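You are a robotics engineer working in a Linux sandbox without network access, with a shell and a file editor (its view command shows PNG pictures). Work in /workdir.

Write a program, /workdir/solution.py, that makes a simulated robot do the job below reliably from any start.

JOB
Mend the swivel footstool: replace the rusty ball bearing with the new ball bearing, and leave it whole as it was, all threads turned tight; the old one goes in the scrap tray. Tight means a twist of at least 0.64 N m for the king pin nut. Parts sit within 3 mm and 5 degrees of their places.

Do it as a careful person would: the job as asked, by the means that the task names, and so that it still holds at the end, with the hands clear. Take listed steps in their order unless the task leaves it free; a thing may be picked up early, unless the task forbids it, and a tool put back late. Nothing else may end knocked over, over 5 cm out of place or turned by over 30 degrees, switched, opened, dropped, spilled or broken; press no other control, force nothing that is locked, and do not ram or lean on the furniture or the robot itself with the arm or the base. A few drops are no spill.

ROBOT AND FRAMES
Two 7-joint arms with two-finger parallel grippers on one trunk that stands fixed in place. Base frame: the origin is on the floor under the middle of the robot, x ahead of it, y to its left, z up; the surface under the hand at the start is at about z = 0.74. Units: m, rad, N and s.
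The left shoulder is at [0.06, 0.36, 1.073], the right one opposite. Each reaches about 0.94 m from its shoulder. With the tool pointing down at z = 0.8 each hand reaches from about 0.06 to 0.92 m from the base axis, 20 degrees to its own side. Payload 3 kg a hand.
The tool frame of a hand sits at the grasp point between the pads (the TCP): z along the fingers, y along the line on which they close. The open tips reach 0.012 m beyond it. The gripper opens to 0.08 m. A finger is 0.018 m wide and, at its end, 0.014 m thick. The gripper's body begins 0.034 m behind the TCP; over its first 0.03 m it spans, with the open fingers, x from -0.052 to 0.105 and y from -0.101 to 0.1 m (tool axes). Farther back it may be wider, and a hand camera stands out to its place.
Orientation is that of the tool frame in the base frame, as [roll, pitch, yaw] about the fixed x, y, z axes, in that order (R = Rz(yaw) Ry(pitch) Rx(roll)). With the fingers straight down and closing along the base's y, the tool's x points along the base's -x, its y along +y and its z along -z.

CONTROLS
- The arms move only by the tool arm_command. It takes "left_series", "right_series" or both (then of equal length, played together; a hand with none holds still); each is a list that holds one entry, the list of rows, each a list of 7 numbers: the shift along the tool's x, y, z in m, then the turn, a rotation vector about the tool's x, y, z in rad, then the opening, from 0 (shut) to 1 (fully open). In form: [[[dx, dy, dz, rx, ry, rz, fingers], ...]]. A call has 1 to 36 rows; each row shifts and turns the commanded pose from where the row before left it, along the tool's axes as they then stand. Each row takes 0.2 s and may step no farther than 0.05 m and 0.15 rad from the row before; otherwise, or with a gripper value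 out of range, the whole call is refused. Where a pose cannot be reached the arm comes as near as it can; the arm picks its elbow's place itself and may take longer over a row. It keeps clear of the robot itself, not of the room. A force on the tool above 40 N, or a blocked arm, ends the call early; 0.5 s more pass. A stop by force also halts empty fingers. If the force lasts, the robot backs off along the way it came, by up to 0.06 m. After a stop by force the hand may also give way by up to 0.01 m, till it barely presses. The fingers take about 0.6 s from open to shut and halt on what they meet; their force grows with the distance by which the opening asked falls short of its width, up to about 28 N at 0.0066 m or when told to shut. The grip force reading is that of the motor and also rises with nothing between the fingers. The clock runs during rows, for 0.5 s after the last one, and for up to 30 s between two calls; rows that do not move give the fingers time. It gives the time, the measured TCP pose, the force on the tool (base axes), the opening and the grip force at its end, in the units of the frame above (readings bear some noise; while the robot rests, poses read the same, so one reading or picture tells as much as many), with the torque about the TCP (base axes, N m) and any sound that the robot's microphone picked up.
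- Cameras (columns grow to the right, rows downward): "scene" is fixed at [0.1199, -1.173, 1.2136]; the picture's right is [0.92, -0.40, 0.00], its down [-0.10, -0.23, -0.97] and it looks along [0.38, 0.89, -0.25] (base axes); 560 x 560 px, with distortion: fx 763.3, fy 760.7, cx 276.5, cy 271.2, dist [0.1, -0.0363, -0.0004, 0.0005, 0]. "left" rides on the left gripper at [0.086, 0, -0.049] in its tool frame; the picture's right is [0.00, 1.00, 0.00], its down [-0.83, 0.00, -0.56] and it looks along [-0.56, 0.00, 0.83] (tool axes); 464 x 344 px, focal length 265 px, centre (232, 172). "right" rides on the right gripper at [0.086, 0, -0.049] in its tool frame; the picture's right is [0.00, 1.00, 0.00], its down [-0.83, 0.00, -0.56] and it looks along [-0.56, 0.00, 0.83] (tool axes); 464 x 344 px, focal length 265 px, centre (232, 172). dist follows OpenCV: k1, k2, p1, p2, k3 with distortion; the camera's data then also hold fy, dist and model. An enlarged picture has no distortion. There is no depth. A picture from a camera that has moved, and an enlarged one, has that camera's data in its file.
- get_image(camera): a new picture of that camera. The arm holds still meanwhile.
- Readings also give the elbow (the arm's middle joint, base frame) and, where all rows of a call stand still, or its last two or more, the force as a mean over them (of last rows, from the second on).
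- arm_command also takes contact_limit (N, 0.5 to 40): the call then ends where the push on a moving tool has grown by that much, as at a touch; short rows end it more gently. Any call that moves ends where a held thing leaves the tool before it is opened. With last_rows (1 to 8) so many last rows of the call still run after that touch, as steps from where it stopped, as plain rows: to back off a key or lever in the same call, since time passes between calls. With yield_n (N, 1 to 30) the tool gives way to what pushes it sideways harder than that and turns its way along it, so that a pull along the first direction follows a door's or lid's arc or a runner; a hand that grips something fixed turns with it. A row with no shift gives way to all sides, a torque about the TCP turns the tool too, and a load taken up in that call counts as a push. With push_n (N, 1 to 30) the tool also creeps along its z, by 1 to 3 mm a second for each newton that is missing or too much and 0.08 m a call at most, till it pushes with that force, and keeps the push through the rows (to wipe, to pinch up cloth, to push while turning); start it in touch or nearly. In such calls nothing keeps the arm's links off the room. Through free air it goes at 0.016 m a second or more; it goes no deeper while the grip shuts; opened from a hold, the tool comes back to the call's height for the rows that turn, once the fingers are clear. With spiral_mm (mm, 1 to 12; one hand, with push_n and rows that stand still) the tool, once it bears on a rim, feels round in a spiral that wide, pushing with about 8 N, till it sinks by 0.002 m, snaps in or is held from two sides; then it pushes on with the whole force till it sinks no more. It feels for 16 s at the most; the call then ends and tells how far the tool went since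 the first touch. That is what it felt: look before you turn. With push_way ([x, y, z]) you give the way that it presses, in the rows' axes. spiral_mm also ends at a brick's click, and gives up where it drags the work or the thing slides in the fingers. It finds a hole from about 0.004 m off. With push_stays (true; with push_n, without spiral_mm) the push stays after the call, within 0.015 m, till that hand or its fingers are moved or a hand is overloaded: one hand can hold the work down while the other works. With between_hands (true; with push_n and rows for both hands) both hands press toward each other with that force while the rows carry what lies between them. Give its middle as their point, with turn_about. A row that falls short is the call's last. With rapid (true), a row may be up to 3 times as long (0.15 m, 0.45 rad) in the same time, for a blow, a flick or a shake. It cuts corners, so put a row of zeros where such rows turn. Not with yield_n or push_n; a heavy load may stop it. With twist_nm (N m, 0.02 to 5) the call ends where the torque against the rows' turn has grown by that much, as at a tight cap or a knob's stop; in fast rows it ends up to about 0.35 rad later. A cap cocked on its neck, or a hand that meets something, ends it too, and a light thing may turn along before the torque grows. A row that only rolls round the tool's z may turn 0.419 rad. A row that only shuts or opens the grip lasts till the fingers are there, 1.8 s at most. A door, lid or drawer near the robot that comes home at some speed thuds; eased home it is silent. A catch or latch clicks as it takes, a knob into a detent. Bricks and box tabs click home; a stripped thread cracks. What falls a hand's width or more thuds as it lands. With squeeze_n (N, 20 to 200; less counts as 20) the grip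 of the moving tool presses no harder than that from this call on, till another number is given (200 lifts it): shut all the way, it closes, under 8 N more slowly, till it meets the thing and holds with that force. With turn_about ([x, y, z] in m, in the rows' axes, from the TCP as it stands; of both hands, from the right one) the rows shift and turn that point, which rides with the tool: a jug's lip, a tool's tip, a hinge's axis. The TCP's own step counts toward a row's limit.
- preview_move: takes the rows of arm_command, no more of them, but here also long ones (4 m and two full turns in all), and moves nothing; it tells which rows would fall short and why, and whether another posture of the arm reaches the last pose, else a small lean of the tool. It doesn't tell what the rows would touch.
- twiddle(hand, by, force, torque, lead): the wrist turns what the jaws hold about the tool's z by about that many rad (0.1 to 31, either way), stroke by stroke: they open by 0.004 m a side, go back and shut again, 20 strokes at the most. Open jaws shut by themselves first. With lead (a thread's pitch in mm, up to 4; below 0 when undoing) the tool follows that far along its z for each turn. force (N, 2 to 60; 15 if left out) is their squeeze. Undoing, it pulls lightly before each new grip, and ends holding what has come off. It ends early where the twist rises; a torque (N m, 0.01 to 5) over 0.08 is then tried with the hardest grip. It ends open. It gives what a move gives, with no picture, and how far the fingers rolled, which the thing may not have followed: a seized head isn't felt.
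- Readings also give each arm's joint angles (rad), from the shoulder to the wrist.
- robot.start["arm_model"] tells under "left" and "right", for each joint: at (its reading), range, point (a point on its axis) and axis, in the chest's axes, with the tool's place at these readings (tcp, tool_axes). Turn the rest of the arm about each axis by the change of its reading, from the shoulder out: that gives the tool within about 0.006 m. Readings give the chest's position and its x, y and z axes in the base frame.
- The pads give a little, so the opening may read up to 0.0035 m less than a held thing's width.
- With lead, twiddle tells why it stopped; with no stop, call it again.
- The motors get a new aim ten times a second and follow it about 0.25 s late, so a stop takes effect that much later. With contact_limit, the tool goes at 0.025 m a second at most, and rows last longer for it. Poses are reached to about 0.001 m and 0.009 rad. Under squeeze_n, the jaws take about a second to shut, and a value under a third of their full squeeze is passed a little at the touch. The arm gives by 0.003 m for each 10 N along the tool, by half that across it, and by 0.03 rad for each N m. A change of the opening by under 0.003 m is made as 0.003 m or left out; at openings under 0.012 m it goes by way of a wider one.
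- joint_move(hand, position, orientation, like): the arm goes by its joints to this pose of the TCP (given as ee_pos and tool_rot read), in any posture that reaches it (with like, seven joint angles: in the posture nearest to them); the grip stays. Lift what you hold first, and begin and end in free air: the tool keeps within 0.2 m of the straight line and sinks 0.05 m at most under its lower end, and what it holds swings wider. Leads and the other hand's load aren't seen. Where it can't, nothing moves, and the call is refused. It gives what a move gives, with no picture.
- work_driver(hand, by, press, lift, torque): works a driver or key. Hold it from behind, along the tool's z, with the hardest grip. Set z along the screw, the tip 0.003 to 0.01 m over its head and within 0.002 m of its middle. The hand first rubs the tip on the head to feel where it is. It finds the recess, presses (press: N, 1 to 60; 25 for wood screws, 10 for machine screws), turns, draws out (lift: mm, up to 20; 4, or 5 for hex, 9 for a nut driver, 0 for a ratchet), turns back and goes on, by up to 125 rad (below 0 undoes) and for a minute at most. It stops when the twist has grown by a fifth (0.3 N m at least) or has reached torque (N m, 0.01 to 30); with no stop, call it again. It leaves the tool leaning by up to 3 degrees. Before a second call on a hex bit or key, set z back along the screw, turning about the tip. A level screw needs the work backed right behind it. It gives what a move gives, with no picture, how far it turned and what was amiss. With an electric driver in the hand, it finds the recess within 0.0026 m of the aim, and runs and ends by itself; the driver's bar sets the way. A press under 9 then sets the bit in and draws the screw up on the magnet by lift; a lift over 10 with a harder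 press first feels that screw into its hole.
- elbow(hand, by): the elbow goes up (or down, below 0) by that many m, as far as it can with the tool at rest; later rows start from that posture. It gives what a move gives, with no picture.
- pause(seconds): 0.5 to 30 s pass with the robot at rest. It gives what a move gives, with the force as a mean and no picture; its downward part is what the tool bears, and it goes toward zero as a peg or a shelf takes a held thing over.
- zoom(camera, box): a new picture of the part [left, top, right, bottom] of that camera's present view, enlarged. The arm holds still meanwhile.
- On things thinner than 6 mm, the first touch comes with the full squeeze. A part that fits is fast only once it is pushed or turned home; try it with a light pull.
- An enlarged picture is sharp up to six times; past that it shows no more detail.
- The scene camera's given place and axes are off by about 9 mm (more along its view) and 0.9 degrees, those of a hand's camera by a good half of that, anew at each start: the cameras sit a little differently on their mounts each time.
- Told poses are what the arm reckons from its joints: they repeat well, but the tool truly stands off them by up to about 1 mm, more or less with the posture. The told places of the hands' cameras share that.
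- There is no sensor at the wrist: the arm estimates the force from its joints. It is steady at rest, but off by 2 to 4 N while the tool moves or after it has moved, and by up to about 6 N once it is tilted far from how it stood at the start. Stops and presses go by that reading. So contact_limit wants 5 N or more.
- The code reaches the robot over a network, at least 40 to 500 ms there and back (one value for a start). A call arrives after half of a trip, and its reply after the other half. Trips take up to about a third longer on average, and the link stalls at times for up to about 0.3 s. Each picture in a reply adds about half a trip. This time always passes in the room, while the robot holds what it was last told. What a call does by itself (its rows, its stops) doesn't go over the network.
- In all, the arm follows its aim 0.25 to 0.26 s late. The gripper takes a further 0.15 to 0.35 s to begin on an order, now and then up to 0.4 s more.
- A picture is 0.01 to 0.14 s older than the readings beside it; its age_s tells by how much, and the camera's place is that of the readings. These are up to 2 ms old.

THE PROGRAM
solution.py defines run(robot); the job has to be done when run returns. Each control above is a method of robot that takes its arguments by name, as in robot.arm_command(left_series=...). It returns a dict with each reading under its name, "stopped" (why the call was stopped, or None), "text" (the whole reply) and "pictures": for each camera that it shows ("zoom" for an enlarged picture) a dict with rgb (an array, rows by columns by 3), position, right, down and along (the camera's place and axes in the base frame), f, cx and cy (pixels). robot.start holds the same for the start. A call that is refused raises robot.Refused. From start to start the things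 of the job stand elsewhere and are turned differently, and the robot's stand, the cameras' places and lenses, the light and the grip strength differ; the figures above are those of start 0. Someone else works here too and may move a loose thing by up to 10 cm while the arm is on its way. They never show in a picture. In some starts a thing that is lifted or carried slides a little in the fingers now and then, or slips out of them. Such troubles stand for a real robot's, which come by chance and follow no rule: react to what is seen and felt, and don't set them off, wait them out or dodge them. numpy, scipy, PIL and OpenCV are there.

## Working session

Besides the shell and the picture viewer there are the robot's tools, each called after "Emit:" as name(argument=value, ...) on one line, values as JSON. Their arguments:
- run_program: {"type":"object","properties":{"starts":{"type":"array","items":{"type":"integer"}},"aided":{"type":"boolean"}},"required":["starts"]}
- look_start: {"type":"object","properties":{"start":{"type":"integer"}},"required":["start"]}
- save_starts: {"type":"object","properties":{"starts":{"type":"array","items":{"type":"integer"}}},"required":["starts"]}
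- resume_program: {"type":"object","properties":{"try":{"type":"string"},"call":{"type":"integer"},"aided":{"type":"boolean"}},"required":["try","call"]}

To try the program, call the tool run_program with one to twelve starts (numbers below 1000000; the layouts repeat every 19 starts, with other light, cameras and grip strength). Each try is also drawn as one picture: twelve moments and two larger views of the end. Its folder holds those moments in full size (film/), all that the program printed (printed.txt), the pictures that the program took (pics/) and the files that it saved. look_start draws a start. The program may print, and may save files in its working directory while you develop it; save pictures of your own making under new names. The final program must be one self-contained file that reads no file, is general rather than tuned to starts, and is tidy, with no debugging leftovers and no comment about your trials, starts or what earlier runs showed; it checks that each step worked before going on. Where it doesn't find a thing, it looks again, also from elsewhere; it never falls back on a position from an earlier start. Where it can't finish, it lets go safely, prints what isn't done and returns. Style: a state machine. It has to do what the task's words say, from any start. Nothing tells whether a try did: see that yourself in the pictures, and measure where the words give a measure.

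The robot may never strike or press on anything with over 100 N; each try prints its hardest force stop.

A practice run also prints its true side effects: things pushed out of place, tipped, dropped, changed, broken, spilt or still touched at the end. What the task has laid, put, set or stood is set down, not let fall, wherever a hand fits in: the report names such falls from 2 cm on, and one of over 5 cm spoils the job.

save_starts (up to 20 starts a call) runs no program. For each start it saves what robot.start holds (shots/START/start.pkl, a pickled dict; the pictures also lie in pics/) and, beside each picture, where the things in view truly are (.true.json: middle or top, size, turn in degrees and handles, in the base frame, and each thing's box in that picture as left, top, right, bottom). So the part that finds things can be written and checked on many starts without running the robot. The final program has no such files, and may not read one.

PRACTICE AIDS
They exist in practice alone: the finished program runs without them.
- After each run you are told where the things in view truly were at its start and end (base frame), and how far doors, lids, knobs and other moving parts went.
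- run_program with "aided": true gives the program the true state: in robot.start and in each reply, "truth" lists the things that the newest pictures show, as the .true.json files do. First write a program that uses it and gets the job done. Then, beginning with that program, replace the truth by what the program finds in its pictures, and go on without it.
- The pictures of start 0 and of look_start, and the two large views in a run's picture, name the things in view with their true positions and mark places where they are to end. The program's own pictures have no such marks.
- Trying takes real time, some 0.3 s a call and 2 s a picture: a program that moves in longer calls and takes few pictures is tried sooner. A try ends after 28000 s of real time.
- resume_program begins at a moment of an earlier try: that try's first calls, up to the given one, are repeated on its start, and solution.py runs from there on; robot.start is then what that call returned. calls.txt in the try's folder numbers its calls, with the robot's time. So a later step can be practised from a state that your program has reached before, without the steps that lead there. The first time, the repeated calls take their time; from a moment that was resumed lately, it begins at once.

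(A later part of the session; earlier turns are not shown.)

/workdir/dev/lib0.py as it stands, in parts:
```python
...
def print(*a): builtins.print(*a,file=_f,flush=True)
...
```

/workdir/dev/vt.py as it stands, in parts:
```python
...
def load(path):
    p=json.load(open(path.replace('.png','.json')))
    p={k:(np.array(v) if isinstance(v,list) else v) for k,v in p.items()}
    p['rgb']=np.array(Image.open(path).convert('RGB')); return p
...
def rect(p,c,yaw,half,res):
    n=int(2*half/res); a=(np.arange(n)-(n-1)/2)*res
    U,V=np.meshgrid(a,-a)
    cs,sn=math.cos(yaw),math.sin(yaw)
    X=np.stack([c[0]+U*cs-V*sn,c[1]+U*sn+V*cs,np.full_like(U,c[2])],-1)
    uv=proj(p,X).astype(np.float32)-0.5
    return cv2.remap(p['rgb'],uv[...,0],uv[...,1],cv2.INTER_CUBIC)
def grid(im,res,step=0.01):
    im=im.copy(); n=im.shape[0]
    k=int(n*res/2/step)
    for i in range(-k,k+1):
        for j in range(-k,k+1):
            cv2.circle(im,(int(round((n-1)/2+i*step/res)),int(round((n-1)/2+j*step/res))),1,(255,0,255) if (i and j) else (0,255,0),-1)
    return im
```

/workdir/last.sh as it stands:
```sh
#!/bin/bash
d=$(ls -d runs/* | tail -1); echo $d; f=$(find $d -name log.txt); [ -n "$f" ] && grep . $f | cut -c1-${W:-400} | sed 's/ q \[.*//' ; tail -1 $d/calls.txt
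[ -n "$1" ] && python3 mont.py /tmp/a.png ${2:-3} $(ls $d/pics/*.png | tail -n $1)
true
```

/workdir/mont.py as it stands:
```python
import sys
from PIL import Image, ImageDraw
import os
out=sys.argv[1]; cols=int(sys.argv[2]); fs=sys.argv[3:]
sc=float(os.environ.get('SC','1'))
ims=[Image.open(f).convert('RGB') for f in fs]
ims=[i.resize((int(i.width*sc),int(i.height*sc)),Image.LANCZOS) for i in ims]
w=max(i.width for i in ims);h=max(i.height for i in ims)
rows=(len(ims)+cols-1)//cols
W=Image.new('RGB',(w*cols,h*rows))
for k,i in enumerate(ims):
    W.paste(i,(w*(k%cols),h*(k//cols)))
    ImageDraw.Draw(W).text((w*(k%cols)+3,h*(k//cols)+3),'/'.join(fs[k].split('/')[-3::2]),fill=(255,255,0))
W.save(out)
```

```bash
cd /workdir; ./last.sh 6 | head -1; python3 -c "
import sys,glob; sys.path.insert(0,'dev')
from vt import *
d=sorted(glob.glob('runs/*'))[-1]
f=sorted(glob.glob(d+'/pics/*.png'))[3:]
print(f)
c=np.array([0.495,-0.21,0.75]);y=math.radians(-111);u=np.array([math.cos(y),math.sin(y),0])
ims=[grid(rect(load(f[0]),c-0.093*u,y,0.03,0.0001),0.0001,0.005),grid(rect(load(f[2]),c+0.09*u-[0,0,0.003],y,0.03,0.0001),0.0001,0.005)]
a=np.hstack(ims); b=grid(rect(load(f[4]),c-[0,0,0.003],y,0.12,0.0002),0.0002,0.01)[450:750]
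m=np.array(Image.open('/tmp/a.png').resize((1200,593)))
Image.fromarray(np.vstack([a,b,m])).save('/tmp/a.png')"
```

```text
runs/007_start0
['runs/007_start0/pics/002_zoom.png', 'runs/007_start0/pics/004_zoom.png', 'runs/007_start0/pics/007_zoom.png', 'runs/007_start0/pics/009_zoom.png', 'runs/007_start0/pics/011_zoom.png', 'runs/007_start0/pics/014_right.png']
```

View /tmp/a.png

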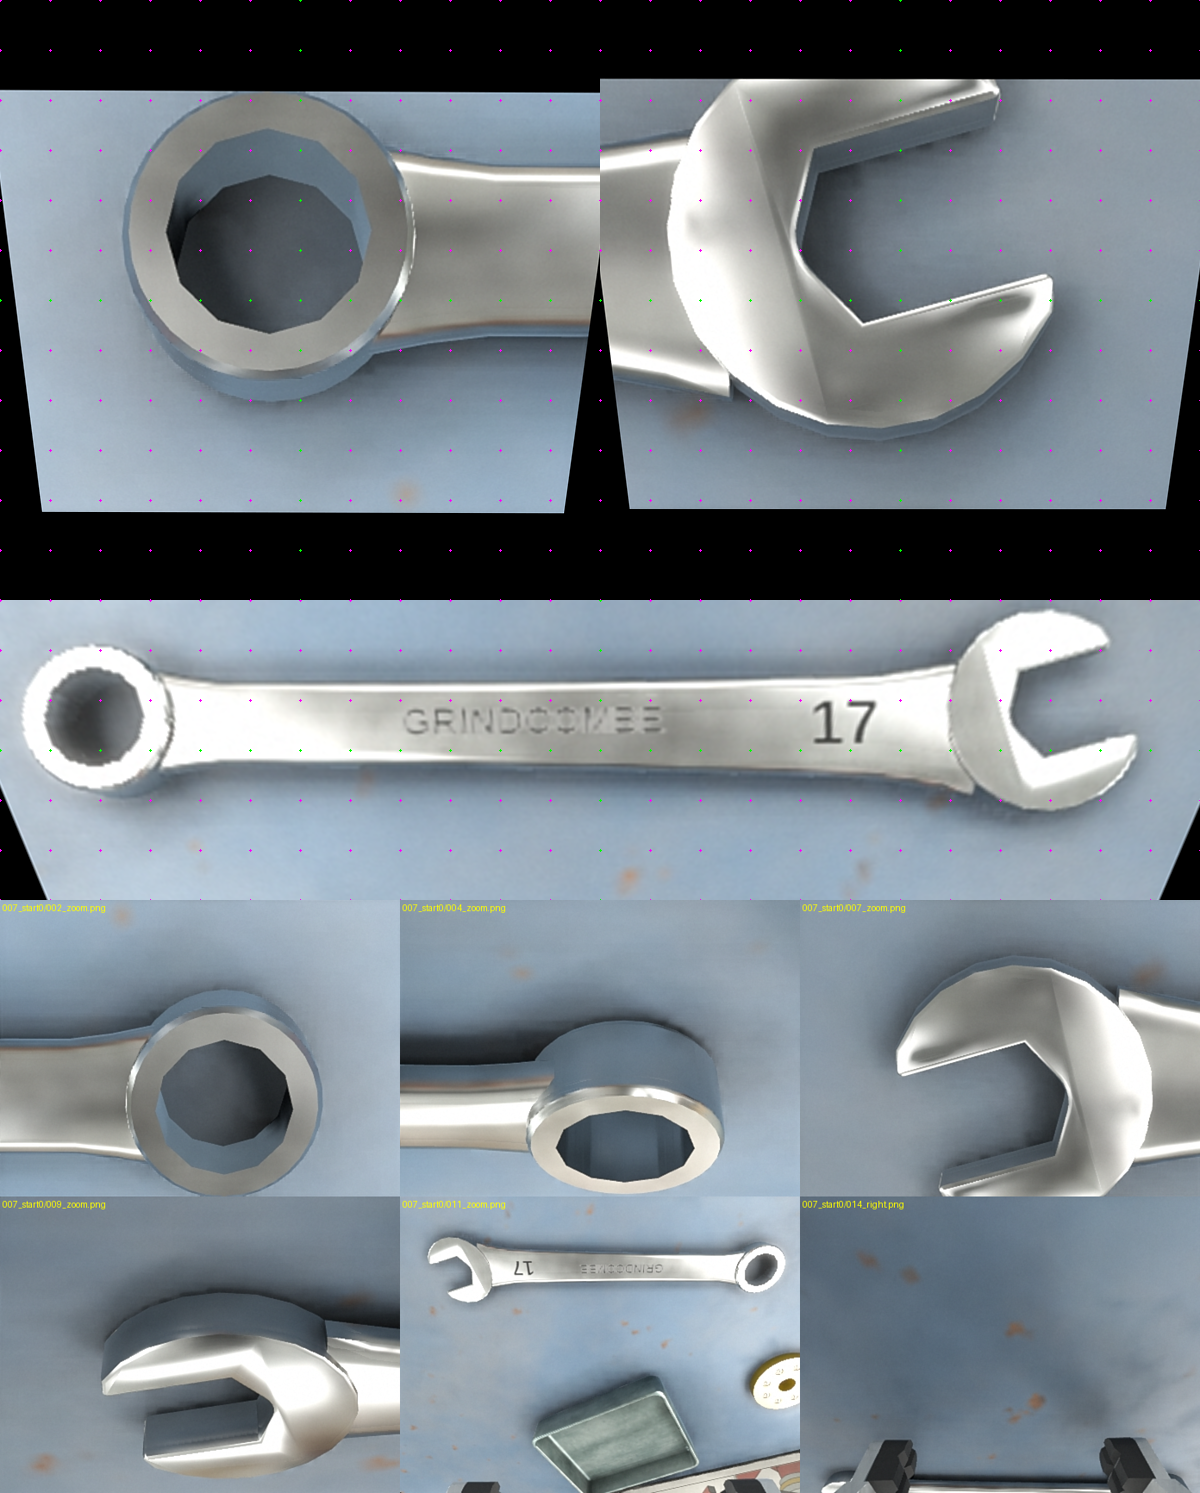

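```bash
cd /workdir; cat > dev/lib0.py <<'EOF'
import numpy as np, math
from scipy.spatial.transform import Rotation as Rot
np.set_printoptions(precision=4, suppress=True, linewidth=200)
_f=open('log.txt','w')
import builtins
def print(*a): builtins.print(*a,file=_f,flush=True)
def down(yaw, lean=0.0):
    return Rot.from_euler('xyz',[math.pi,0,yaw+math.pi])*Rot.from_rotvec([0,lean,0])
class Arm:
    def __init__(s, robot, hand):
        s.r=robot; s.h=hand; s.read(robot.start); s.open=min(1,s.w/0.08) if s.g<5 else 0; s.sync()
    def sync(s): s.cp=s.p.copy(); s.cR=s.R
    def read(s, rep):
        s.last=rep
        s.p=np.array(rep[s.h+'_ee_pos']); s.R=Rot.from_euler('xyz',rep[s.h+'_tool_rot'])
        s.F=np.array(rep[s.h+'_contact_force']); s.T=np.array(rep[s.h+'_ft_torque']); s.w=rep[s.h+'_gripper_width']; s.g=rep[s.h+'_grip_force']
        return rep
    def yaw(s):
        y=s.R.apply([0,1,0]); return (math.atan2(y[1],y[0])+math.pi/2)%(2*math.pi)-math.pi
    def show(s,tag=''):
        print(tag,'t',s.last.get('time'),'p',s.p,'yaw %.2f'%math.degrees(s.yaw()),'e',np.round((s.p-s.cp)*1000,1),np.round((s.R*s.cR.inv()).as_rotvec()*1000),'F',s.F,'T',s.T,'w',s.w,'g',s.g,(s.last['stopped'] or '')[:90])
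    def cmd(s, rows, **kw):
        rep=s.read(s.r.arm_command(**{s.h+'_series':[[list(map(float,r)) for r in rows]]},**kw))
        piv=np.array(kw.get('turn_about',[0,0,0]),float)
        for r in rows:
            q=s.cp+s.cR.apply(piv+r[:3]); s.cR=s.cR*Rot.from_rotvec(r[3:6]); s.cp=q-s.cR.apply(piv)
        s.open=rows[-1][6]
        if rep['stopped'] or 'push_n' in kw or 'yield_n' in kw: s.sync()
        return rep
    def rows(s,p,R,op,step=0.04,turn=0.14):
        p0=s.cp; R0=s.cR
        d=np.array(p)-p0; rv=(R0.inv()*R).as_rotvec()
        n=max(1,math.ceil(np.linalg.norm(d)/step),math.ceil(np.linalg.norm(rv)/turn))
        out=[]
        for i in range(n):
            Ri=R0*Rot.from_rotvec(rv*i/n)
            out.append([*Ri.inv().apply(d/n),*(rv/n),op])
        return out
    def go(s,p,R=None,op=None,step=0.04,turn=0.14,**kw):
        if op is not None: s.open=op
        R=s.cR if R is None else R
        rows=s.rows(p,R,s.open,step,turn)
        while rows:
            rep=s.cmd(rows[:36],**kw); rows=rows[36:]
            if rep['stopped']: break
        return rep
    def grip(s,op,**kw):
        s.open=op
        return s.cmd([[0,0,0,0,0,0,op]]*2,**kw)
    def still(s,n=2,**kw): return s.cmd([[0,0,0,0,0,0,s.open]]*n,**kw)
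def truth(rep,name):
    for t in rep.get('truth',[]):
        if t['name']==name: return t
def tr(rep,*names):
    return [(t['name'][-7:],t['centre'],t['yaw'],t['tilt']) for t in rep.get('truth',[]) if any(n in t['name'] for n in names) and 'centre' in t]
def tail(r):
    return ' | '.join(l for l in r['text'].split('\n') if not l.startswith(('left_','right_','chest','time','left joints allow','right joints allow')))
def pix(p,X):
    d=np.asarray(X,float)-p['position']; z=d@p['along']
    return np.array([p['cx']+p['f']*(d@p['right'])/z,p['cy']+p['f']*(d@p['down'])/z]),z
def zoom_at(robot,A,X,half):
    cam={'position':A.p+A.R.apply([0.086,0,-0.049]),'right':A.R.apply([0,1,0]),'down':A.R.apply([-0.826,0,-0.5635]),'along':A.R.apply([-0.5635,0,0.826]),'f':264.6,'cx':232,'cy':172}
    (u,v),z=pix(cam,X); w=max(half/z*264.6,39); h=w*344/464
    u=min(max(u,w),464-w); v=min(max(v,h),344-h)
    return robot.zoom(camera=A.h,box=[int(u-w),int(v-h),int(u+w),int(v+h)])
EOF
cat > dev/e1.py <<'EOF'
def run(robot):
    L=Arm(robot,'left')
    R=down(0); p=np.array([0.582,0.40,0.9])
    L.go(p,R); L.show()
    for i in range(3): L.still(); L.show('still')
    for i in range(8):
        p=p+[0,0.0002,0]; L.go(p); L.show('y+.2')
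    for i in range(6):
        p=p+[-0.0005,0,0]; L.go(p); L.show('x-.5')
    for i in range(5):
        p=p+[0,0,-0.002]; L.go(p); L.show('z-2')
    for i in range(5):
        L.cmd([[0,0,0,0,0,0.004,1]]); L.show('rz4')
    for i in range(2):
        L.go(p+[0,0,-0.01],contact_limit=10); L.show('slow'); p=L.cp
    # push on the seat's rim, then on a foot
    L.go([0.582,0.161+0.16,0.9],down(math.pi/2),op=0); L.show()
    L.go([0.582,0.161+0.128,0.9]); L.show()
    for i in range(12):
        L.go(L.cp+[0,-0.001,0]); L.show('push')
    print(tr(robot.get_image(camera='scene'),'base','seat'))
EOF
cat dev/lib0.py dev/e1.py > solution.py
```

```text
(no output)
```

Emit:
run_program(starts=[0], aided=true)

```text
start 0: the program ran to its end; ended at 55 s after 45 calls; force stops 0; side effects: swivel seat is still touched; picture: runs/008_start0/film.png
truly, at the start (base frame, m): footstool base middle [0.582, 0.161, 0.812], turned -78.0 degrees; new ball bearing middle [0.629, -0.108, 0.745], turned -116.0 degrees; bearing ring middle [0.582, 0.161, 0.862], turned -78.0 degrees; seat cross middle [0.582, 0.161, 0.871], turned -78.0 degrees; round wooden seat middle [0.582, 0.161, 0.886], turned -78.0 degrees; rusty ball bearing middle [0.582, 0.161, 0.853], turned -78.0 degrees; swivel scrap top [0.64, -0.254, 0.744], turned -83.0 degrees; spanner middle [0.495, -0.21, 0.745], turned -111.0 degrees; scrap tray middle [0.64, -0.254, 0.752], turned -83.0 degrees; leaflet middle [0.823, -0.259, 0.873], turned -89.0 degrees
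truly, at the end (base frame, m): footstool base middle [0.582, 0.161, 0.812], turned -78.0 degrees; new ball bearing middle [0.629, -0.108, 0.745], turned -116.0 degrees; bearing ring middle [0.582, 0.161, 0.862], turned -78.0 degrees; seat cross middle [0.582, 0.16, 0.871], turned -78.0 degrees; round wooden seat middle [0.582, 0.159, 0.886], turned -78.0 degrees; rusty ball bearing middle [0.582, 0.161, 0.853], turned -78.0 degrees; swivel scrap top [0.64, -0.254, 0.744], turned -83.0 degrees; spanner middle [0.495, -0.21, 0.745], turned -111.0 degrees; scrap tray middle [0.64, -0.254, 0.752], turned -83.0 degrees; leaflet middle [0.823, -0.259, 0.873], turned -89.0 degrees
```

```bash
cd /workdir; ./last.sh | sed 's/ w 0.*//'
```

```text
runs/008_start0
 t 1.8 p [0.5819 0.4002 0.8999] yaw 0.21 e [-0.1  0.2 -0.1] [-2.  2.  4.] F [ 0.  -0.6 -0.5] T [ 0.12  0.01 -0.15]
still t 3.1 p [0.582  0.4001 0.8998] yaw 0.21 e [ 0.   0.1 -0.2] [-2. -0.  4.] F [-0.1 -0.4 -1.3] T [ 0.08  0.01 -0.21]
still t 4.5 p [0.582  0.4001 0.8998] yaw 0.21 e [ 0.   0.1 -0.2] [-2. -0.  4.] F [-0.1 -0.3 -1.2] T [ 0.08  0.01 -0.21]
still t 5.8 p [0.582  0.4001 0.8998] yaw 0.21 e [ 0.   0.1 -0.2] [-2. -0.  4.] F [-0.1 -0.4 -1.2] T [ 0.08  0.   -0.21]
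y+.2 t 6.9 p [0.582  0.4001 0.8998] yaw 0.21 e [ 0.  -0.1 -0.2] [-2. -0.  4.] F [-0.1 -0.4 -1.2] T [ 0.08  0.01 -0.2 ]
y+.2 t 8.0 p [0.582  0.4001 0.8998] yaw 0.21 e [ 0.  -0.3 -0.2] [-2. -0.  4.] F [-0.1 -0.4 -1.2] T [ 0.08  0.01 -0.2 ]
y+.2 t 9.2 p [0.582  0.4001 0.8998] yaw 0.21 e [ 0.  -0.5 -0.2] [-2. -0.  4.] F [ 0.  -0.4 -1.3] T [ 0.08  0.01 -0.21]
y+.2 t 10.3 p [0.5823 0.4009 0.8998] yaw 0.21 e [ 0.3  0.1 -0.2] [-2. -0.  4.] F [ 0.1 -1.2 -1.4] T [ 0.19 -0.09 -0.11]
y+.2 t 11.6 p [0.5823 0.4008 0.8998] yaw 0.21 e [ 0.3 -0.2 -0.2] [-2. -0.  4.] F [ 0.1 -1.2 -1.4] T [ 0.19 -0.09 -0.11]
y+.2 t 12.7 p [0.5823 0.4008 0.8998] yaw 0.21 e [ 0.3 -0.4 -0.2] [-2. -0.  4.] F [ 0.2 -1.3 -1.4] T [ 0.2  -0.08 -0.11]
y+.2 t 13.8 p [0.5823 0.4008 0.8998] yaw 0.21 e [ 0.3 -0.6 -0.2] [-2. -0.  4.] F [ 0.2 -1.3 -1.4] T [ 0.2  -0.08 -0.1 ]
y+.2 t 15.0 p [0.5823 0.4008 0.8998] yaw 0.21 e [ 0.3 -0.8 -0.2] [-2. -0.  4.] F [ 0.2 -1.3 -1.4] T [ 0.19 -0.09 -0.11]
x-.5 t 16.2 p [0.5815 0.4017 0.8995] yaw 0.21 e [ 0.   0.1 -0.5] [-2. -0.  4.] F [ 0.4 -1.4 -1.6] T [ 0.21 -0.01 -0.03]
x-.5 t 17.4 p [0.5816 0.4016 0.8995] yaw 0.21 e [ 0.6  0.  -0.5] [-2. -0.  4.] F [ 0.4 -1.4 -1.6] T [ 0.21 -0.01 -0.03]
x-.5 t 18.5 p [0.5804 0.4021 0.8996] yaw 0.21 e [-0.1  0.5 -0.4] [-2. -0.  4.] F [ 1.1 -2.1 -2.1] T [ 0.2   0.09 -0.06]
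x-.5 t 19.6 p [0.5804 0.402  0.8996] yaw 0.21 e [ 0.4  0.4 -0.4] [-2. -0.  4.] F [ 1.  -2.2 -2.1] T [ 0.21  0.08 -0.06]
x-.5 t 20.8 p [0.5798 0.402  0.8997] yaw 0.21 e [ 0.3  0.4 -0.3] [ 0. -1.  4.] F [ 0.9 -1.9 -2.6] T [ 0.12  0.06 -0.01]
x-.5 t 21.9 p [0.5792 0.4014 0.8996] yaw 0.21 e [ 0.2 -0.2 -0.4] [0. 0. 4.] F [ 1.1 -1.4 -2.4] T [0.16 0.17 0.13]
z-2 t 23.1 p [0.5792 0.4014 0.8974] yaw 0.21 e [ 0.2 -0.2 -0.6] [-2. -0.  4.] F [ 1.2 -1.7 -1.5] T [0.28 0.09 0.09]
z-2 t 24.2 p [0.5793 0.4013 0.8962] yaw 0.21 e [ 0.3 -0.3  0.2] [-2. -0.  4.] F [ 1.  -1.4 -1.2] T [ 0.28  0.1  -0.05]
z-2 t 25.3 p [0.5794 0.4012 0.8941] yaw 0.21 e [ 0.4 -0.4  0.1] [-2. -0.  4.] F [ 0.1 -1.5 -0.9] T [ 0.27  0.08 -0.09]
z-2 t 26.4 p [0.5789 0.4013 0.8919] yaw 0.21 e [-0.1 -0.3 -0.1] [-2. -0.  4.] F [-0.1 -0.9 -0.6] T [ 0.13 -0.04 -0.08]
z-2 t 27.6 p [0.5793 0.401  0.8905] yaw 0.21 e [ 0.3 -0.6  0.5] [-2. -0.  4.] F [-0.6 -0.6 -0.2] T [ 0.16 -0.12  0.01]
rz4 t 28.7 p [0.5794 0.4011 0.8906] yaw -0.38 e [ 0.4 -0.5  0.6] [-0.  0. -3.] F [-0.2 -0.9 -0.3] T [ 0.19 -0.1   0.07]
rz4 t 29.9 p [0.5793 0.4011 0.8906] yaw -0.32 e [ 0.3 -0.5  0.6] [-2.  0.  2.] F [-0.3 -0.9 -0.3] T [ 0.19 -0.1   0.06]
rz4 t 31.0 p [0.5793 0.401  0.8906] yaw -0.84 e [ 0.3 -0.6  0.6] [-2.  0. -3.] F [-0.5 -0.9 -0.2] T [ 0.21 -0.13  0.05]
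rz4 t 32.1 p [0.5794 0.4011 0.8906] yaw -0.84 e [ 0.4 -0.5  0.6] [-2.  0.  1.] F [-0.5 -0.8 -0.3] T [ 0.21 -0.13  0.06]
rz4 t 33.2 p [0.5794 0.4011 0.8906] yaw -0.84 e [ 0.4 -0.5  0.6] [-2.  0.  5.] F [-0.5 -0.8 -0.2] T [ 0.2  -0.13  0.07]
slow t 34.6 p [0.5795 0.4013 0.88  ] yaw -0.84 e [ 0.5 -0.3  0. ] [-2.  0.  5.] F [-0.9 -1.5 -0.3] T [ 0.15 -0.05 -0.12]
slow t 35.9 p [0.5795 0.4013 0.8697] yaw -0.84 e [ 0.5 -0.3 -0.3] [-2.  0.  5.] F [-0.9 -0.8  0.7] T [0.03 0.02 0.07]
 t 39.3 p [0.5825 0.3218 0.9002] yaw 90.33 e [0.5 0.8 0.2] [-1. -2.  6.] F [-0.1  1.3 -0.5] T [-0.16 -0.09 -0.01]
 t 40.4 p [0.5824 0.2893 0.9001] yaw 90.10 e [0.4 0.3 0.1] [-2. -2.  2.] F [-0.1 -0.9 -1.2] T [ 0.09  0.   -0.18]
push t 41.5 p [0.5827 0.2879 0.9   ] yaw 89.99 e [ 0.7 -0.1  0. ] [-2. -2. -0.] F [-0.4 -1.3 -1.2] T [-0.01  0.   -0.11]
push t 42.6 p [0.5824 0.2873 0.8997] yaw 89.99 e [ 0.4  0.3 -0.3] [-2. -2. -0.] F [-0.3 -0.8 -1.3] T [-0.04  0.04 -0.12]
push t 43.8 p [0.582  0.2862 0.8997] yaw 89.99 e [ 0.   0.2 -0.3] [-2. -2. -0.] F [-0.2 -0.6 -1.4] T [-0.02  0.02 -0.14]
push t 45.0 p [0.5826 0.285  0.8998] yaw 89.99 e [ 0.6 -0.  -0.2] [-2. -2. -0.] F [-0.8  0.2 -2. ] T [-0.02 -0.02 -0.11]
push t 46.1 p [0.5822 0.284  0.8997] yaw 89.99 e [ 0.2 -0.  -0.3] [-2. -2. -0.] F [-0.7  1.  -1.7] T [-0.07  0.04 -0.06]
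push t 47.3 p [0.5826 0.2832 0.8998] yaw 89.99 e [ 0.6  0.2 -0.2] [-2. -2. -0.] F [-0.8  2.2 -1.6] T [ 0.04  0.12 -0.11]
push t 48.4 p [0.5823 0.283  0.8999] yaw 89.99 e [ 0.3  1.  -0.1] [-2. -2. -0.] F [-0.7  3.2 -1.5] T [ 0.07  0.11 -0.14]
push t 49.5 p [0.5827 0.2825 0.9002] yaw 89.99 e [0.7 1.5 0.2] [-2. -2. -0.] F [-0.7  3.4 -1. ] T [ 0.08  0.02 -0.08]
push t 50.7 p [0.5825 0.2824 0.9003] yaw 90.10 e [0.5 2.4 0.3] [-2. -2.  2.] F [-1.3  6.5 -1.1] T [ 0.09  0.02 -0.09]
push t 52.0 p [0.5825 0.2823 0.9004] yaw 90.10 e [0.5 3.3 0.4] [-2. -2.  2.] F [-0.6  8.6 -1. ] T [ 0.09  0.02 -0.09]
push t 53.2 p [0.5825 0.2823 0.9004] yaw 90.10 e [0.5 4.3 0.4] [ 0. -2.  2.] F [-1.4 11.5 -0.7] T [ 0.09  0.02 -0.11]
push t 54.4 p [0.5826 0.2823 0.9004] yaw 90.10 e [0.6 5.3 0.4] [ 0. -2.  2.] F [-1.3 11.5 -0.7] T [ 0.1   0.02 -0.1 ]
[('ol base', [0.582, 0.161, 0.812], -78.0, 0), ('t cross', [0.582, 0.16, 0.871], -78.0, 0), ('en seat', [0.582, 0.159, 0.886], -78.0, 0)]
45 54.9 s get_image
```

```bash
cd /workdir; cat > dev/e1.py <<'EOF'
def run(robot):
    L=Arm(robot,'left')
    t=truth(robot.start,'round wooden seat'); c=np.array(t['centre']); yaw=math.radians(t['yaw']); c[2]=0
    def view(y,z,dx=0,dy=0,op=1):
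        R=down(math.radians(y)); L.go(c+[0,0,z]+R.apply([dx,dy,0]),R,op=op); L.still(); robot.get_image(camera='left'); L.show()
    for y,z,dx,dy,op in [(60,1.0,0,0,1),(0,0.96,0,0,1),(0,0.96,0.04,0.03,0.5),(-60,0.95,0.0,0,0.7),(-120,0.98,0,-0.04,1),(-170,0.95,0.03,0,0.3),(-170,0.95,0.0,0,1),(-90,0.935,0.05,0,0.6)]:
        view(y,z,dx,dy,op)
    robot.zoom(camera='left',box=[116,172,348,344])
    R=down(yaw)
    L.go([c[0],c[1],0.94],R,op=0.046/0.08)
    L.go([c[0],c[1],0.9],R,contact_limit=8); L.show('in')
    L.grip(0); L.show('grip'); 
    L.go([c[0],c[1],0.96],R,step=0.01); L.show('lift')
    robot.get_image(camera='left')
    q=np.array([min(c[0]+0.08,0.72),c[1]+0.3,0])
    L.go(q+[0,0,0.96],R,step=0.03); L.show('over')
    L.go(q+[0,0,0.79],R,step=0.03); L.show('low')
    r=L.go(q+[0,0,0.77],R,contact_limit=6); L.show('down')
    L.grip(0.046/0.08); L.show('open')
    L.go(q+[0,0,0.98],R); L.show('up')
    for y,z,dx,dy,op in [(-90,0.97,0,0,1),(0,0.93,-0.02,0,1),(60,0.95,0,0,1),(-60,0.92,0.0,0,0.7),(-170,0.95,0.0,0,1)]:
        view(y,z,dx,dy,op)
        zoom_at(robot,L,c+[0,0,0.884],0.02)
EOF
cat dev/lib0.py dev/e1.py > solution.py
```

```text
(no output)
```

Emit:
run_program(starts=[0,3,18], aided=true)

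```text
start 0: the program ran to its end; ended at 85 s after 55 calls; force stops 0; side effects: none; picture: runs/009_start0/film.png
truly, at the start (base frame, m): footstool base middle [0.582, 0.161, 0.812], turned -78.0 degrees; new ball bearing middle [0.629, -0.108, 0.745], turned -116.0 degrees; bearing ring middle [0.582, 0.161, 0.862], turned -78.0 degrees; seat cross middle [0.582, 0.161, 0.871], turned -78.0 degrees; round wooden seat middle [0.582, 0.161, 0.886], turned -78.0 degrees; rusty ball bearing middle [0.582, 0.161, 0.853], turned -78.0 degrees; swivel scrap top [0.64, -0.254, 0.744], turned -83.0 degrees; spanner middle [0.495, -0.21, 0.745], turned -111.0 degrees; scrap tray middle [0.64, -0.254, 0.752], turned -83.0 degrees; leaflet middle [0.823, -0.259, 0.873], turned -89.0 degrees
truly, at the end (base frame, m): footstool base middle [0.582, 0.161, 0.812], turned -78.0 degrees; new ball bearing middle [0.629, -0.108, 0.745], turned -116.0 degrees; bearing ring middle [0.582, 0.161, 0.862], turned -78.0 degrees; seat cross middle [0.582, 0.161, 0.871], turned -78.0 degrees; round wooden seat middle [0.662, 0.461, 0.763], turned -78.0 degrees; king pin nut middle [0.582, 0.161, 0.88], turned -78.0 degrees; rusty ball bearing middle [0.582, 0.161, 0.853], turned -78.0 degrees; swivel scrap top [0.64, -0.254, 0.744], turned -83.0 degrees; spanner middle [0.495, -0.21, 0.745], turned -111.0 degrees; scrap tray middle [0.64, -0.254, 0.752], turned -83.0 degrees; leaflet middle [0.823, -0.259, 0.873], turned -89.0 degrees

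start 3: the program ran to its end; ended at 83 s after 55 calls; force stops 0; side effects: none; picture: runs/009_start3/film.png
truly, at the start (base frame, m): footstool base middle [0.606, 0.281, 0.812], turned -8.0 degrees; new ball bearing middle [0.717, 0.013, 0.745], turned -103.0 degrees; seat cross middle [0.606, 0.281, 0.871], turned -8.0 degrees; round wooden seat middle [0.606, 0.281, 0.886], turned -8.0 degrees; swivel scrap top [0.711, -0.14, 0.744], turned -92.0 degrees; spanner middle [0.587, -0.025, 0.745], turned -109.0 degrees; scrap tray middle [0.711, -0.14, 0.752], turned -92.0 degrees
truly, at the end (base frame, m): footstool base middle [0.606, 0.281, 0.812], turned -8.0 degrees; new ball bearing middle [0.717, 0.013, 0.745], turned -103.0 degrees; bearing ring middle [0.606, 0.281, 0.862], turned -8.0 degrees; seat cross middle [0.606, 0.281, 0.871], turned -8.0 degrees; round wooden seat middle [0.687, 0.581, 0.763], turned -8.0 degrees; king pin nut middle [0.606, 0.281, 0.88], turned -8.0 degrees; swivel scrap top [0.711, -0.14, 0.744], turned -92.0 degrees; spanner middle [0.587, -0.025, 0.745], turned -109.0 degrees; scrap tray middle [0.711, -0.14, 0.752], turned -92.0 degrees; leaflet middle [0.9, -0.04, 0.873], turned -90.0 degrees

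start 18: the program ran to its end; ended at 74 s after 55 calls; force stops 0; side effects: none; picture: runs/009_start18/film.png
truly, at the start (base frame, m): footstool base middle [0.799, 0.236, 0.812], turned -6.0 degrees; new ball bearing middle [0.75, -0.055, 0.745], turned -107.0 degrees; seat cross middle [0.799, 0.236, 0.871], turned -6.0 degrees; round wooden seat middle [0.799, 0.236, 0.886], turned -6.0 degrees; king pin nut middle [0.799, 0.236, 0.88], turned -6.0 degrees; swivel scrap top [0.756, -0.232, 0.744], turned -105.0 degrees; spanner middle [0.618, -0.192, 0.745], turned -83.0 degrees
truly, at the end (base frame, m): footstool base middle [0.799, 0.236, 0.812], turned -6.0 degrees; new ball bearing middle [0.75, -0.055, 0.745], turned -107.0 degrees; bearing ring middle [0.799, 0.236, 0.862], turned -6.0 degrees; seat cross middle [0.799, 0.236, 0.871], turned -6.0 degrees; round wooden seat middle [0.719, 0.537, 0.763], turned -6.0 degrees; king pin nut middle [0.799, 0.236, 0.88], turned -6.0 degrees; rusty ball bearing middle [0.799, 0.236, 0.853], turned -6.0 degrees; swivel scrap top [0.756, -0.232, 0.744], turned -105.0 degrees; leaflet middle [0.935, -0.152, 0.873], turned -90.0 degrees; spanner middle [0.618, -0.192, 0.745], turned -83.0 degrees
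```

```bash
cd /workdir; ls runs; ./last.sh 12 4 | cut -c1-170 | tail -12
```

```text
002_start0
003_start0
004_start0
005_start0
006_start0
007_start0
008_start0
009_start0
009_start18
009_start3
lift t 42.9 p [0.6058 0.2805 0.9592] yaw -7.88 e [-0.2 -0.5 -0.8] [ 0. -2.  2.] F [-0.8 -0.3 -4.9] T [-0.03 -0.17  0.01] w 0.0299 g 28.8 
over t 46.5 p [0.6858 0.5811 0.9587] yaw -7.88 e [-0.2  0.1 -1.3] [ 0. -2.  2.] F [-1.5 -0.3 -3.8] T [-0.14 -0.19  0.04] w 0.0299 g 28.9 
low t 48.7 p [0.6864 0.5807 0.7901] yaw -7.88 e [ 0.4 -0.3  0.1] [ 1. -4.  2.] F [-1.4 -0.4 -2.5] T [-0.01 -0.25  0.03] w 0.0299 g 29.6 
down t 50.5 p [0.686  0.5808 0.7765] yaw -7.88 e [0. 0. 0.] [0. 0. 0.] F [-1.3 -1.1 -2.8] T [ 0.09 -0.22  0.  ] w 0.0299 g 28.9 stopped in row 1 (left hand): the force on
open t 52.2 p [0.6861 0.5809 0.7766] yaw -7.88 e [0.1 0.1 0.1] [0. 0. 0.] F [-1.3 -0.9  0.2] T [ 0.06 -0.21  0.02] w 0.0461 g 0.2 
up t 54.3 p [0.6868 0.5811 0.9794] yaw -7.88 e [ 0.8  0.1 -0.6] [0. 3. 2.] F [-0.6  0.3 -1. ] T [-0.1 -0.1  0. ] w 0.0461 g 0.1 
 t 58.7 p [0.6058 0.2819 0.9708] yaw -89.99 e [-0.2  0.9  0.8] [2. 4. 0.] F [-0.1  1.7 -0.1] T [-0.16 -0.04  0.05] w 0.0799 g 0.0 
 t 64.4 p [0.6253 0.2815 0.9308] yaw -0.21 e [-0.7  0.5  0.8] [-1.  7. -4.] F [-1.2  0.5  1.5] T [-0.14 -0.16  0.16] w 0.0799 g 0.0 
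 t 69.5 p [0.6056 0.2813 0.9511] yaw 59.91 e [-0.4  0.3  1.1] [-5.  2. -2.] F [-0.1  0.8 -0.8] T [-0.11  0.03  0.07] w 0.0799 g 0.0 
 t 75.7 p [0.6057 0.281  0.9208] yaw -60.02 e [-0.3  0.   0.8] [ 3.  3. -0.] F [-1.2  0.3  1.3] T [ 0.01 -0.06  0.17] w 0.0558 g 0.2 
 t 81.9 p [0.6055 0.2816 0.951 ] yaw -170.20 e [-0.5  0.6  1. ] [-1. -0. -4.] F [-1.   0.  -1.5] T [-0.07 -0.13 -0.05] w 0.0799 g 0.2 
55 82.8 s zoom
```

View /tmp/a.png

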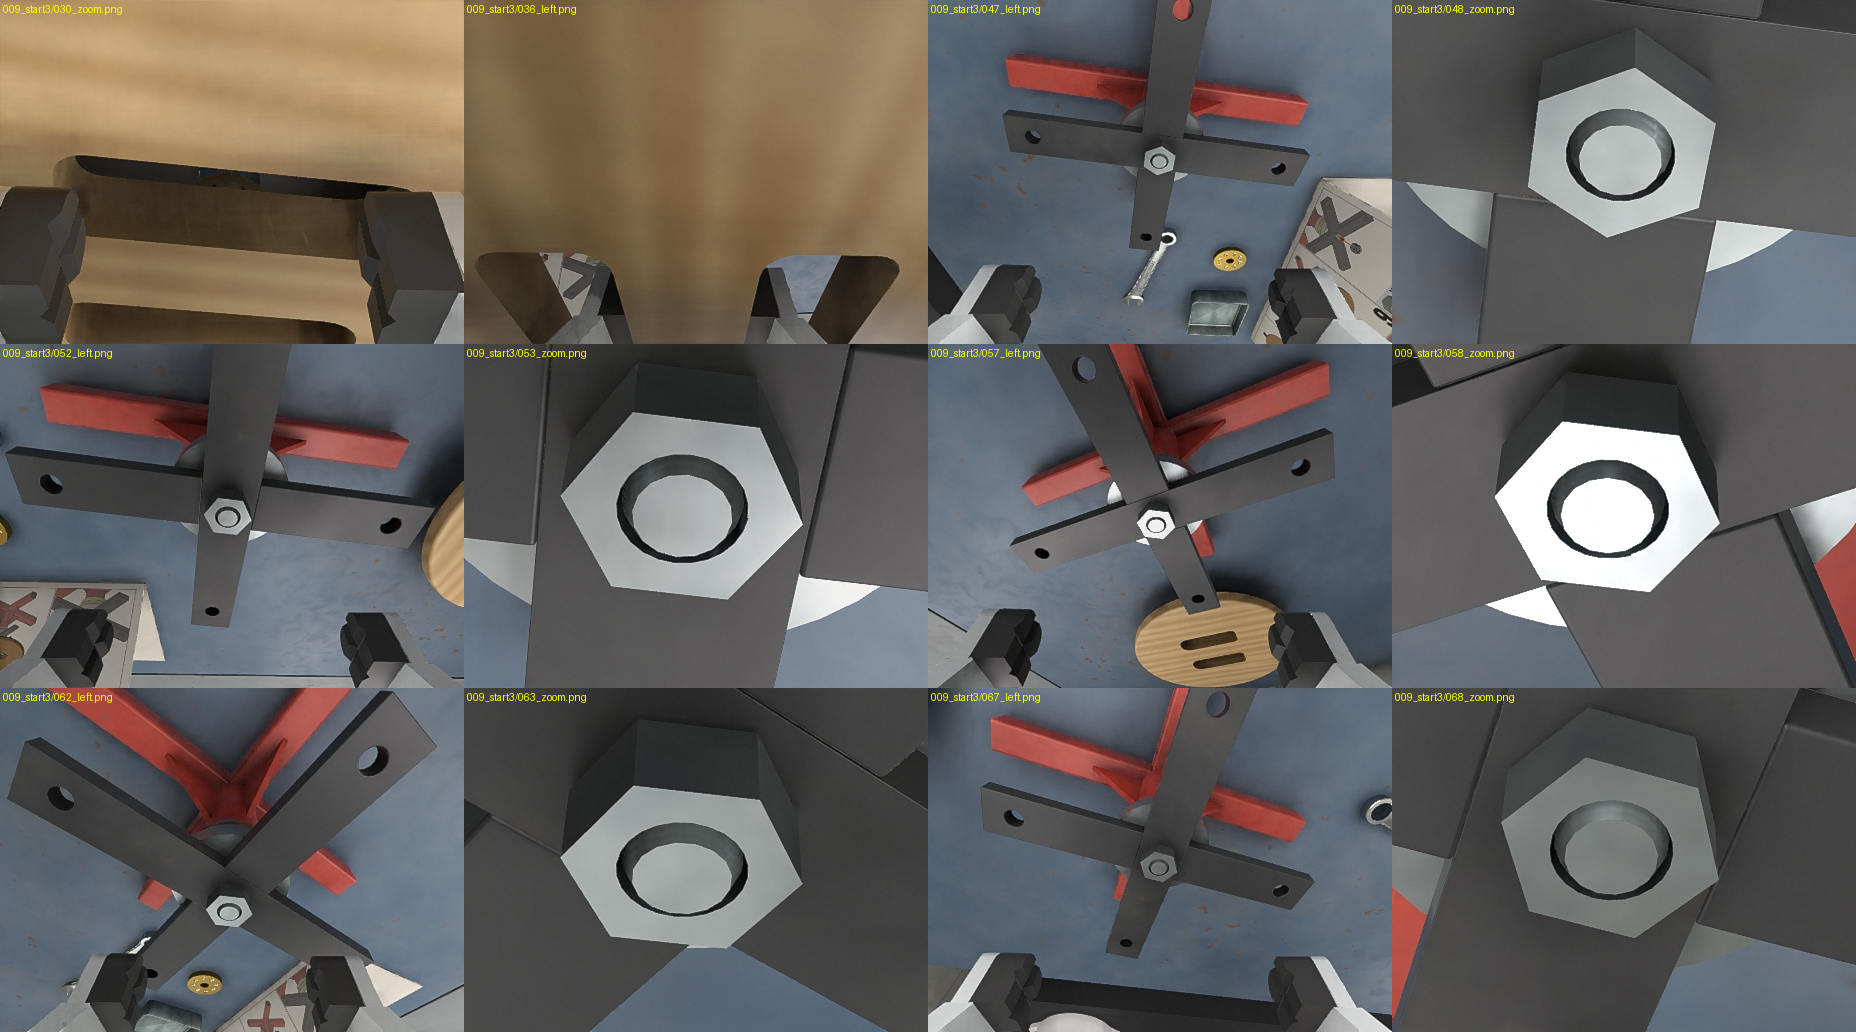

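```bash
cd /workdir; cat > dev/fit0.py <<'EOF'
import numpy as np, cv2, math, glob, json
from scipy.spatial.transform import Rotation as Rot
from scipy.optimize import least_squares
from scipy.ndimage import gaussian_filter1d
from vt import load
from PIL import Image
np.set_printoptions(precision=3, suppress=True, linewidth=200)
class V:
    def __init__(s,p):
        s.rgb=p['rgb']; s.im=s.rgb.astype(np.float32); s.pos=np.array(p['position'],float)
        U,_,Wt=np.linalg.svd(np.stack([p['right'],p['down'],p['along']],1)); s.ax=U@Wt
        s.f=p['f']; s.c=np.array([p['cx'],p['cy']])
        cam=np.array([[0,-0.8262,-0.5634],[1,0,0],[0,-0.5634,0.8262]])
        s.tR=s.ax@cam.T; s.tp=s.pos-s.tR@np.array([0.086,0,-0.049])
    def cam(s,m): return s.pos+s.ax@m[:3], s.ax@Rot.from_rotvec(m[3:6]).as_matrix()
    def proj(s,X,m):
        p,A=s.cam(m); d=(X-p)@A
        k=1+(m[6] if len(m)>6 else 0)
        return s.c+s.f*k*d[...,:2]/d[...,2:]
    def edges(s,X,Xo,m,r,ch=None):
        """X: points, Xo: points a hair outward. ch: channel weights, falling outward."""
        a=s.proj(X,m); t=s.proj(Xo,m)-a; t/=np.linalg.norm(t,axis=1,keepdims=True); n=np.stack([t[:,1],-t[:,0]],1)
        off=np.arange(-r-3,r+3.01,0.5)
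        P=a[:,None,None]+off[None,:,None,None]*n[:,None,None]+np.array([-1.5,0,1.5])[None,None,:,None]*t[:,None,None]-0.5
        h,w=s.im.shape[:2]; ok=((a>2)&(a<[w-2,h-2])).all(1)
        P=P.astype(np.float32).reshape(len(a),-1,2)
        prof=cv2.remap(s.im,P[...,0],P[...,1],cv2.INTER_LINEAR,borderMode=cv2.BORDER_REPLICATE).reshape(len(a),len(off),3,3).mean(2)
        g=gaussian_filter1d(prof,1.5,axis=1,order=1)*2
        g=np.linalg.norm(g,axis=2)/1.7 if ch is None else g@np.array(ch)
        wgt=np.exp(-0.5*(off/(r*0.9))**2)*(np.abs(off)<=r)
        pk=(g>=np.roll(g,1,1))&(g>=np.roll(g,-1,1))
        k=np.clip(np.argmax(g*wgt*pk,1),1,len(off)-2); i=np.arange(len(a))
        y0,y1,y2=g[i,k-1],g[i,k],g[i,k+1]
        d=off[k]+0.5*np.clip(0.5*(y0-y2)/np.minimum(y0-2*y1+y2,-1e-6),-1,1)
        ok&=(y1>2)&(np.abs(d)<=r)
        return a+d[:,None]*n,n,ok
def poly(pts,n):
    pts=np.array(pts,float); out=[];T=[]
    for a,b in zip(pts[:-1],pts[1:]):
        for u in (np.arange(n)+0.5)/n*0.8+0.1: out.append(a+u*(b-a)); T.append((b-a)/np.linalg.norm(b-a))
    return np.array(out),np.array(T)
def arc(c,r,a0,a1,n):
    a=a0+(a1-a0)*(np.arange(n)+0.5)/n; sg=np.sign(a1-a0)
    return np.stack([c[0]+r*np.cos(a),c[1]+r*np.sin(a),0*a+(c[2] if len(c)>2 else 0)],1),sg*np.stack([-np.sin(a),np.cos(a),0*a],1)
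def cat(l): return np.vstack([a for a,b in l]),np.vstack([b for a,b in l])
def place(P,q): return P@Rot.from_euler('z',q[3]).as_matrix().T+q[:3]
def draw(v,X,m,tg=None,sc=2):
    im=cv2.resize(v.rgb,None,fx=sc,fy=sc,interpolation=cv2.INTER_CUBIC)
    for u in v.proj(X,m): cv2.circle(im,(int(u[0]*sc),int(u[1]*sc)),1,(0,255,0),-1)
    return im
EOF
cat > dev/cal1.py <<'EOF'
import sys; sys.path.insert(0,'dev')
from fit0 import *
pi=math.pi
def seat(d):
    hl,yi,yo,r0,r1=d; l=[]
    for a,b in ((yi,yo),(-yo,-yi)):
        l+=[poly([[-hl+r0,a,0],[hl-r1,a,0]],14),poly([[hl-r1,b,0],[-hl+r0,b,0]],14),poly([[-hl,b-r0,0],[-hl,a+r0,0]],5),
            arc([hl-r1,a+r1],r1,-pi/2,0,5),arc([hl-r1,b-r1],r1,0,pi/2,5),arc([-hl+r0,b-r0],r0,pi/2,pi,3),arc([-hl+r0,a+r0],r0,pi,1.5*pi,3)]
    return cat(l)
def nut(d):
    af,rb=d; R=af/math.sqrt(3)
    return cat([poly([[R*math.cos(k*pi/3),R*math.sin(k*pi/3),0] for k in range(7)],8),arc([0,0],rb,0,2*pi,24)])
def cross(d):
    R,r=d
    return cat([arc([R*math.cos(k*pi/2),R*math.sin(k*pi/2)],r,0,2*pi,16) for k in range(4)])
for run,c,yaw in [('009_start0',(0.582,0.161),-78),('009_start3',(0.606,0.281),-8),('009_start18',(0.799,0.236),-6)]:
    fs=sorted(glob.glob(f'runs/{run}/pics/*.png'))[3:]; vs=[V(load(f)) for f in fs]
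    y=math.radians(yaw)
    groups=[(seat,vs[:8],slice(7,11),slice(19,24),[-0.5,-0.5,0.75]),(nut,vs[11::2],slice(11,15),slice(24,26),None),(cross,vs[10::2],slice(15,19),slice(26,28),None)]
    x0=np.array([0]*7+[*c,0.909,y]+[*c,0.884,y]+[*c,0.875,y]+[0.04,0.016,0.044,0.007,0.013]+[0.017,0.005]+[0.075,0.004]); x=x0.copy()
    sig=np.array([0.004]*3+[0.008]*3+[float(sys.argv[1])]+[0.01,0.01,0.0001,0.1]+[0.01,0.01,0.002,0.1]*2+[0.0002]*9)
    for it,r in enumerate([16,10,6,4,3,3,6,4,2,2,2]):
        if it==4: sig[19:]=0.003
        if it==6: x[11:13]=x[15:17]=x[7:9]
        obs=[]
        for fn,views,sp,sd,ch in groups[:1 if it<6 else 3]:
            P,T=fn(x[sd])
            for v in views:
                tg,n,ok=v.edges(place(P,x[sp]),place(P+1e-4*T,x[sp]),x[:7],r*(2 if v.f>500 else 1),None if ch is None else -np.array(ch)*float(sys.argv[2]))
                obs.append((fn,v,sp,sd,tg,n,ok))
        def res(x,split=False):
            M={fn:place(fn(x[sd])[0],x[sp]) for fn,_,sp,sd,_ in groups}
            o=[((v.proj(M[fn],x[:7])-tg)*n).sum(1)[ok]/(0.3*(3 if v.f>500 else 1)) for fn,v,sp,sd,tg,n,ok in obs]
            if split: return o
            o=np.concatenate(o); s=max(1,r/2); o=np.sign(o)*s*np.sqrt(np.log1p((o/s)**2))
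            return np.r_[o*0.5,(x-x0)/sig]
        x=least_squares(res,x,x_scale=sig,max_nfev=12).x
    print(run,'mount',x[:3]*1000,x[3:7]*1000)
    for k in (7,11,15): print('  ',(x[k:k+3]-[*c,0])*1000,round(math.degrees(x[k+3]),2))
    print('  dims',x[19:]*1000); print('  med',np.array([np.median(np.abs(o))*0.3 for o in res(x,True)]))
    np.save(f'/tmp/m_{run}.npy',x)
EOF
python3 dev/cal1.py 1e-5 -1;  python3 dev/cal1.py 1e-2 -1
```

```text
009_start0 mount [ 1.951 -0.95   5.441] [ 4.753  0.584 11.101 -0.   ]
   [  1.372   0.333 909.005] -77.92
   [  1.187   0.326 883.316] -72.66
   [  1.718   0.437 874.603] -77.88
  dims [39.821 15.173 42.794  7.064 12.223 17.078  5.301 75.064  4.278]
  med [0.147 0.215 0.1   0.13  0.19  0.179 0.208 0.254 0.269 0.191 0.241 0.118 0.419 0.446 0.246 0.347 0.253 0.336]
009_start3 mount [1.567 0.333 9.079] [ -5.905  -2.951 -12.856   0.   ]
   [ -0.284   1.579 909.007] -7.44
   [ -0.166   1.547 883.424] -13.37
   [ -0.171   1.609 874.703] -7.47
  dims [39.879 15.048 42.774  7.277 12.406 16.987  5.307 74.928  4.397]
  med [0.097 0.143 0.316 0.114 0.145 0.165 0.213 0.118 0.235 0.214 0.495 0.125 0.209 0.301 0.373 0.196 0.23  0.276]
009_start18 mount [ 3.022 -2.399  1.683] [ 3.672  1.978 -6.503 -0.   ]
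   [ -1.862  -1.641 909.   ] -6.28
   [ -1.891  -1.499 883.803] -3.67
   [ -1.881  -1.408 875.208] -6.2
  dims [39.674 15.184 42.799  7.004 12.166 16.923  5.262 74.691  4.233]
  med [0.147 0.13  0.213 0.239 0.07  0.108 0.171 0.159 0.48  0.316 0.08  0.16  0.073 0.214 0.357 0.387 0.423 0.32 ]
009_start0 mount [ 2.024 -0.88   6.073] [ 5.382  0.108 11.347 -5.043]
   [  1.375   0.333 909.005] -77.93
   [  1.203   0.335 883.296] -73.46
   [  1.73    0.439 874.593] -77.9
  dims [39.812 15.174 42.797  7.038 12.209 17.062  5.297 75.068  4.278]
  med [0.115 0.197 0.093 0.122 0.191 0.174 0.228 0.329 0.207 0.192 0.193 0.126 0.49  0.416 0.241 0.335 0.197 0.346]
009_start3 mount [1.567 0.319 9.01 ] [ -6.001  -2.939 -12.814   0.557]
   [ -0.285   1.581 909.007] -7.45
   [ -0.166   1.544 883.416] -13.72
   [ -0.175   1.609 874.698] -7.47
  dims [39.883 15.048 42.776  7.288 12.405 16.988  5.309 74.93   4.397]
  med [0.099 0.142 0.306 0.12  0.149 0.167 0.209 0.126 0.23  0.194 0.519 0.123 0.193 0.293 0.374 0.197 0.225 0.271]
009_start18 mount [ 3.001 -2.301  2.347] [ 4.517  2.139 -6.504 -5.483]
   [ -1.852  -1.652 909.   ] -6.28
   [ -1.888  -1.502 883.795] -4.55
   [ -1.834  -1.398 875.185] -6.18
  dims [39.675 15.189 42.811  7.006 12.183 16.926  5.262 74.759  4.241]
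  med [0.172 0.119 0.175 0.237 0.078 0.105 0.149 0.155 0.414 0.334 0.075 0.154 0.067 0.247 0.39  0.363 0.439 0.404]
```

```bash
cd /workdir; cat > dev/e1.py <<'EOF'
def run(robot):
    L=Arm(robot,'left')
    c=np.array([0.587,-0.025,0.745]); yaw=math.radians(-109)
    u=np.array([math.cos(yaw),math.sin(yaw),0]); J=c+0.09*u
    L.go([0.6,0.2,1.0],down(-1.2))
    L.go(J+[0,0,0.15],down(-0.3))
    for y,dx,h in [(-0.3,-0.03,0.06),(0.5,0.0,0.04),(yaw+math.pi,-0.05,0.05),(-1.5,-0.01,0.05)]:
        R=down(y); L.go(J+R.apply([dx,0,-h]),R); L.still(); L.show(); zoom_at(robot,L,J,0.03)
    R=down(-0.3); L.go(c+R.apply([-0.04,0,-0.12]),R); L.still(); zoom_at(robot,L,c,0.13)
    L.go(c-0.09*u+R.apply([-0.03,0,-0.06]),R); L.still(); zoom_at(robot,L,c-0.09*u,0.03)
    R=down(yaw+math.pi); G=J-0.065*u
    L.go(G+[0,0,0.05],R,op=0.04/0.08); L.show()
    L.go(G+[0,0,0.015]); L.go(G+[0,0,0.0],contact_limit=5); L.show('touch')
    L.go(L.cp+[0,0,0.0007]); L.show(); L.still(); zoom_at(robot,L,J,0.03)
    L.grip(0); L.show('grip'); zoom_at(robot,L,J,0.03)
    L.go(L.cp+[0,0,0.03],step=0.01); L.still(); L.show('lift'); zoom_at(robot,L,J+[0,0,0.03],0.03)
    print(tr(robot.get_image(camera='left'),'spanner'))
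EOF
cat dev/lib0.py dev/e1.py > solution.py; tail -4 runs/009_start3/calls.txt
```

```text
52 80.6 s arm_command
53 81.9 s arm_command
54 82.3 s get_image
55 82.8 s zoom
```

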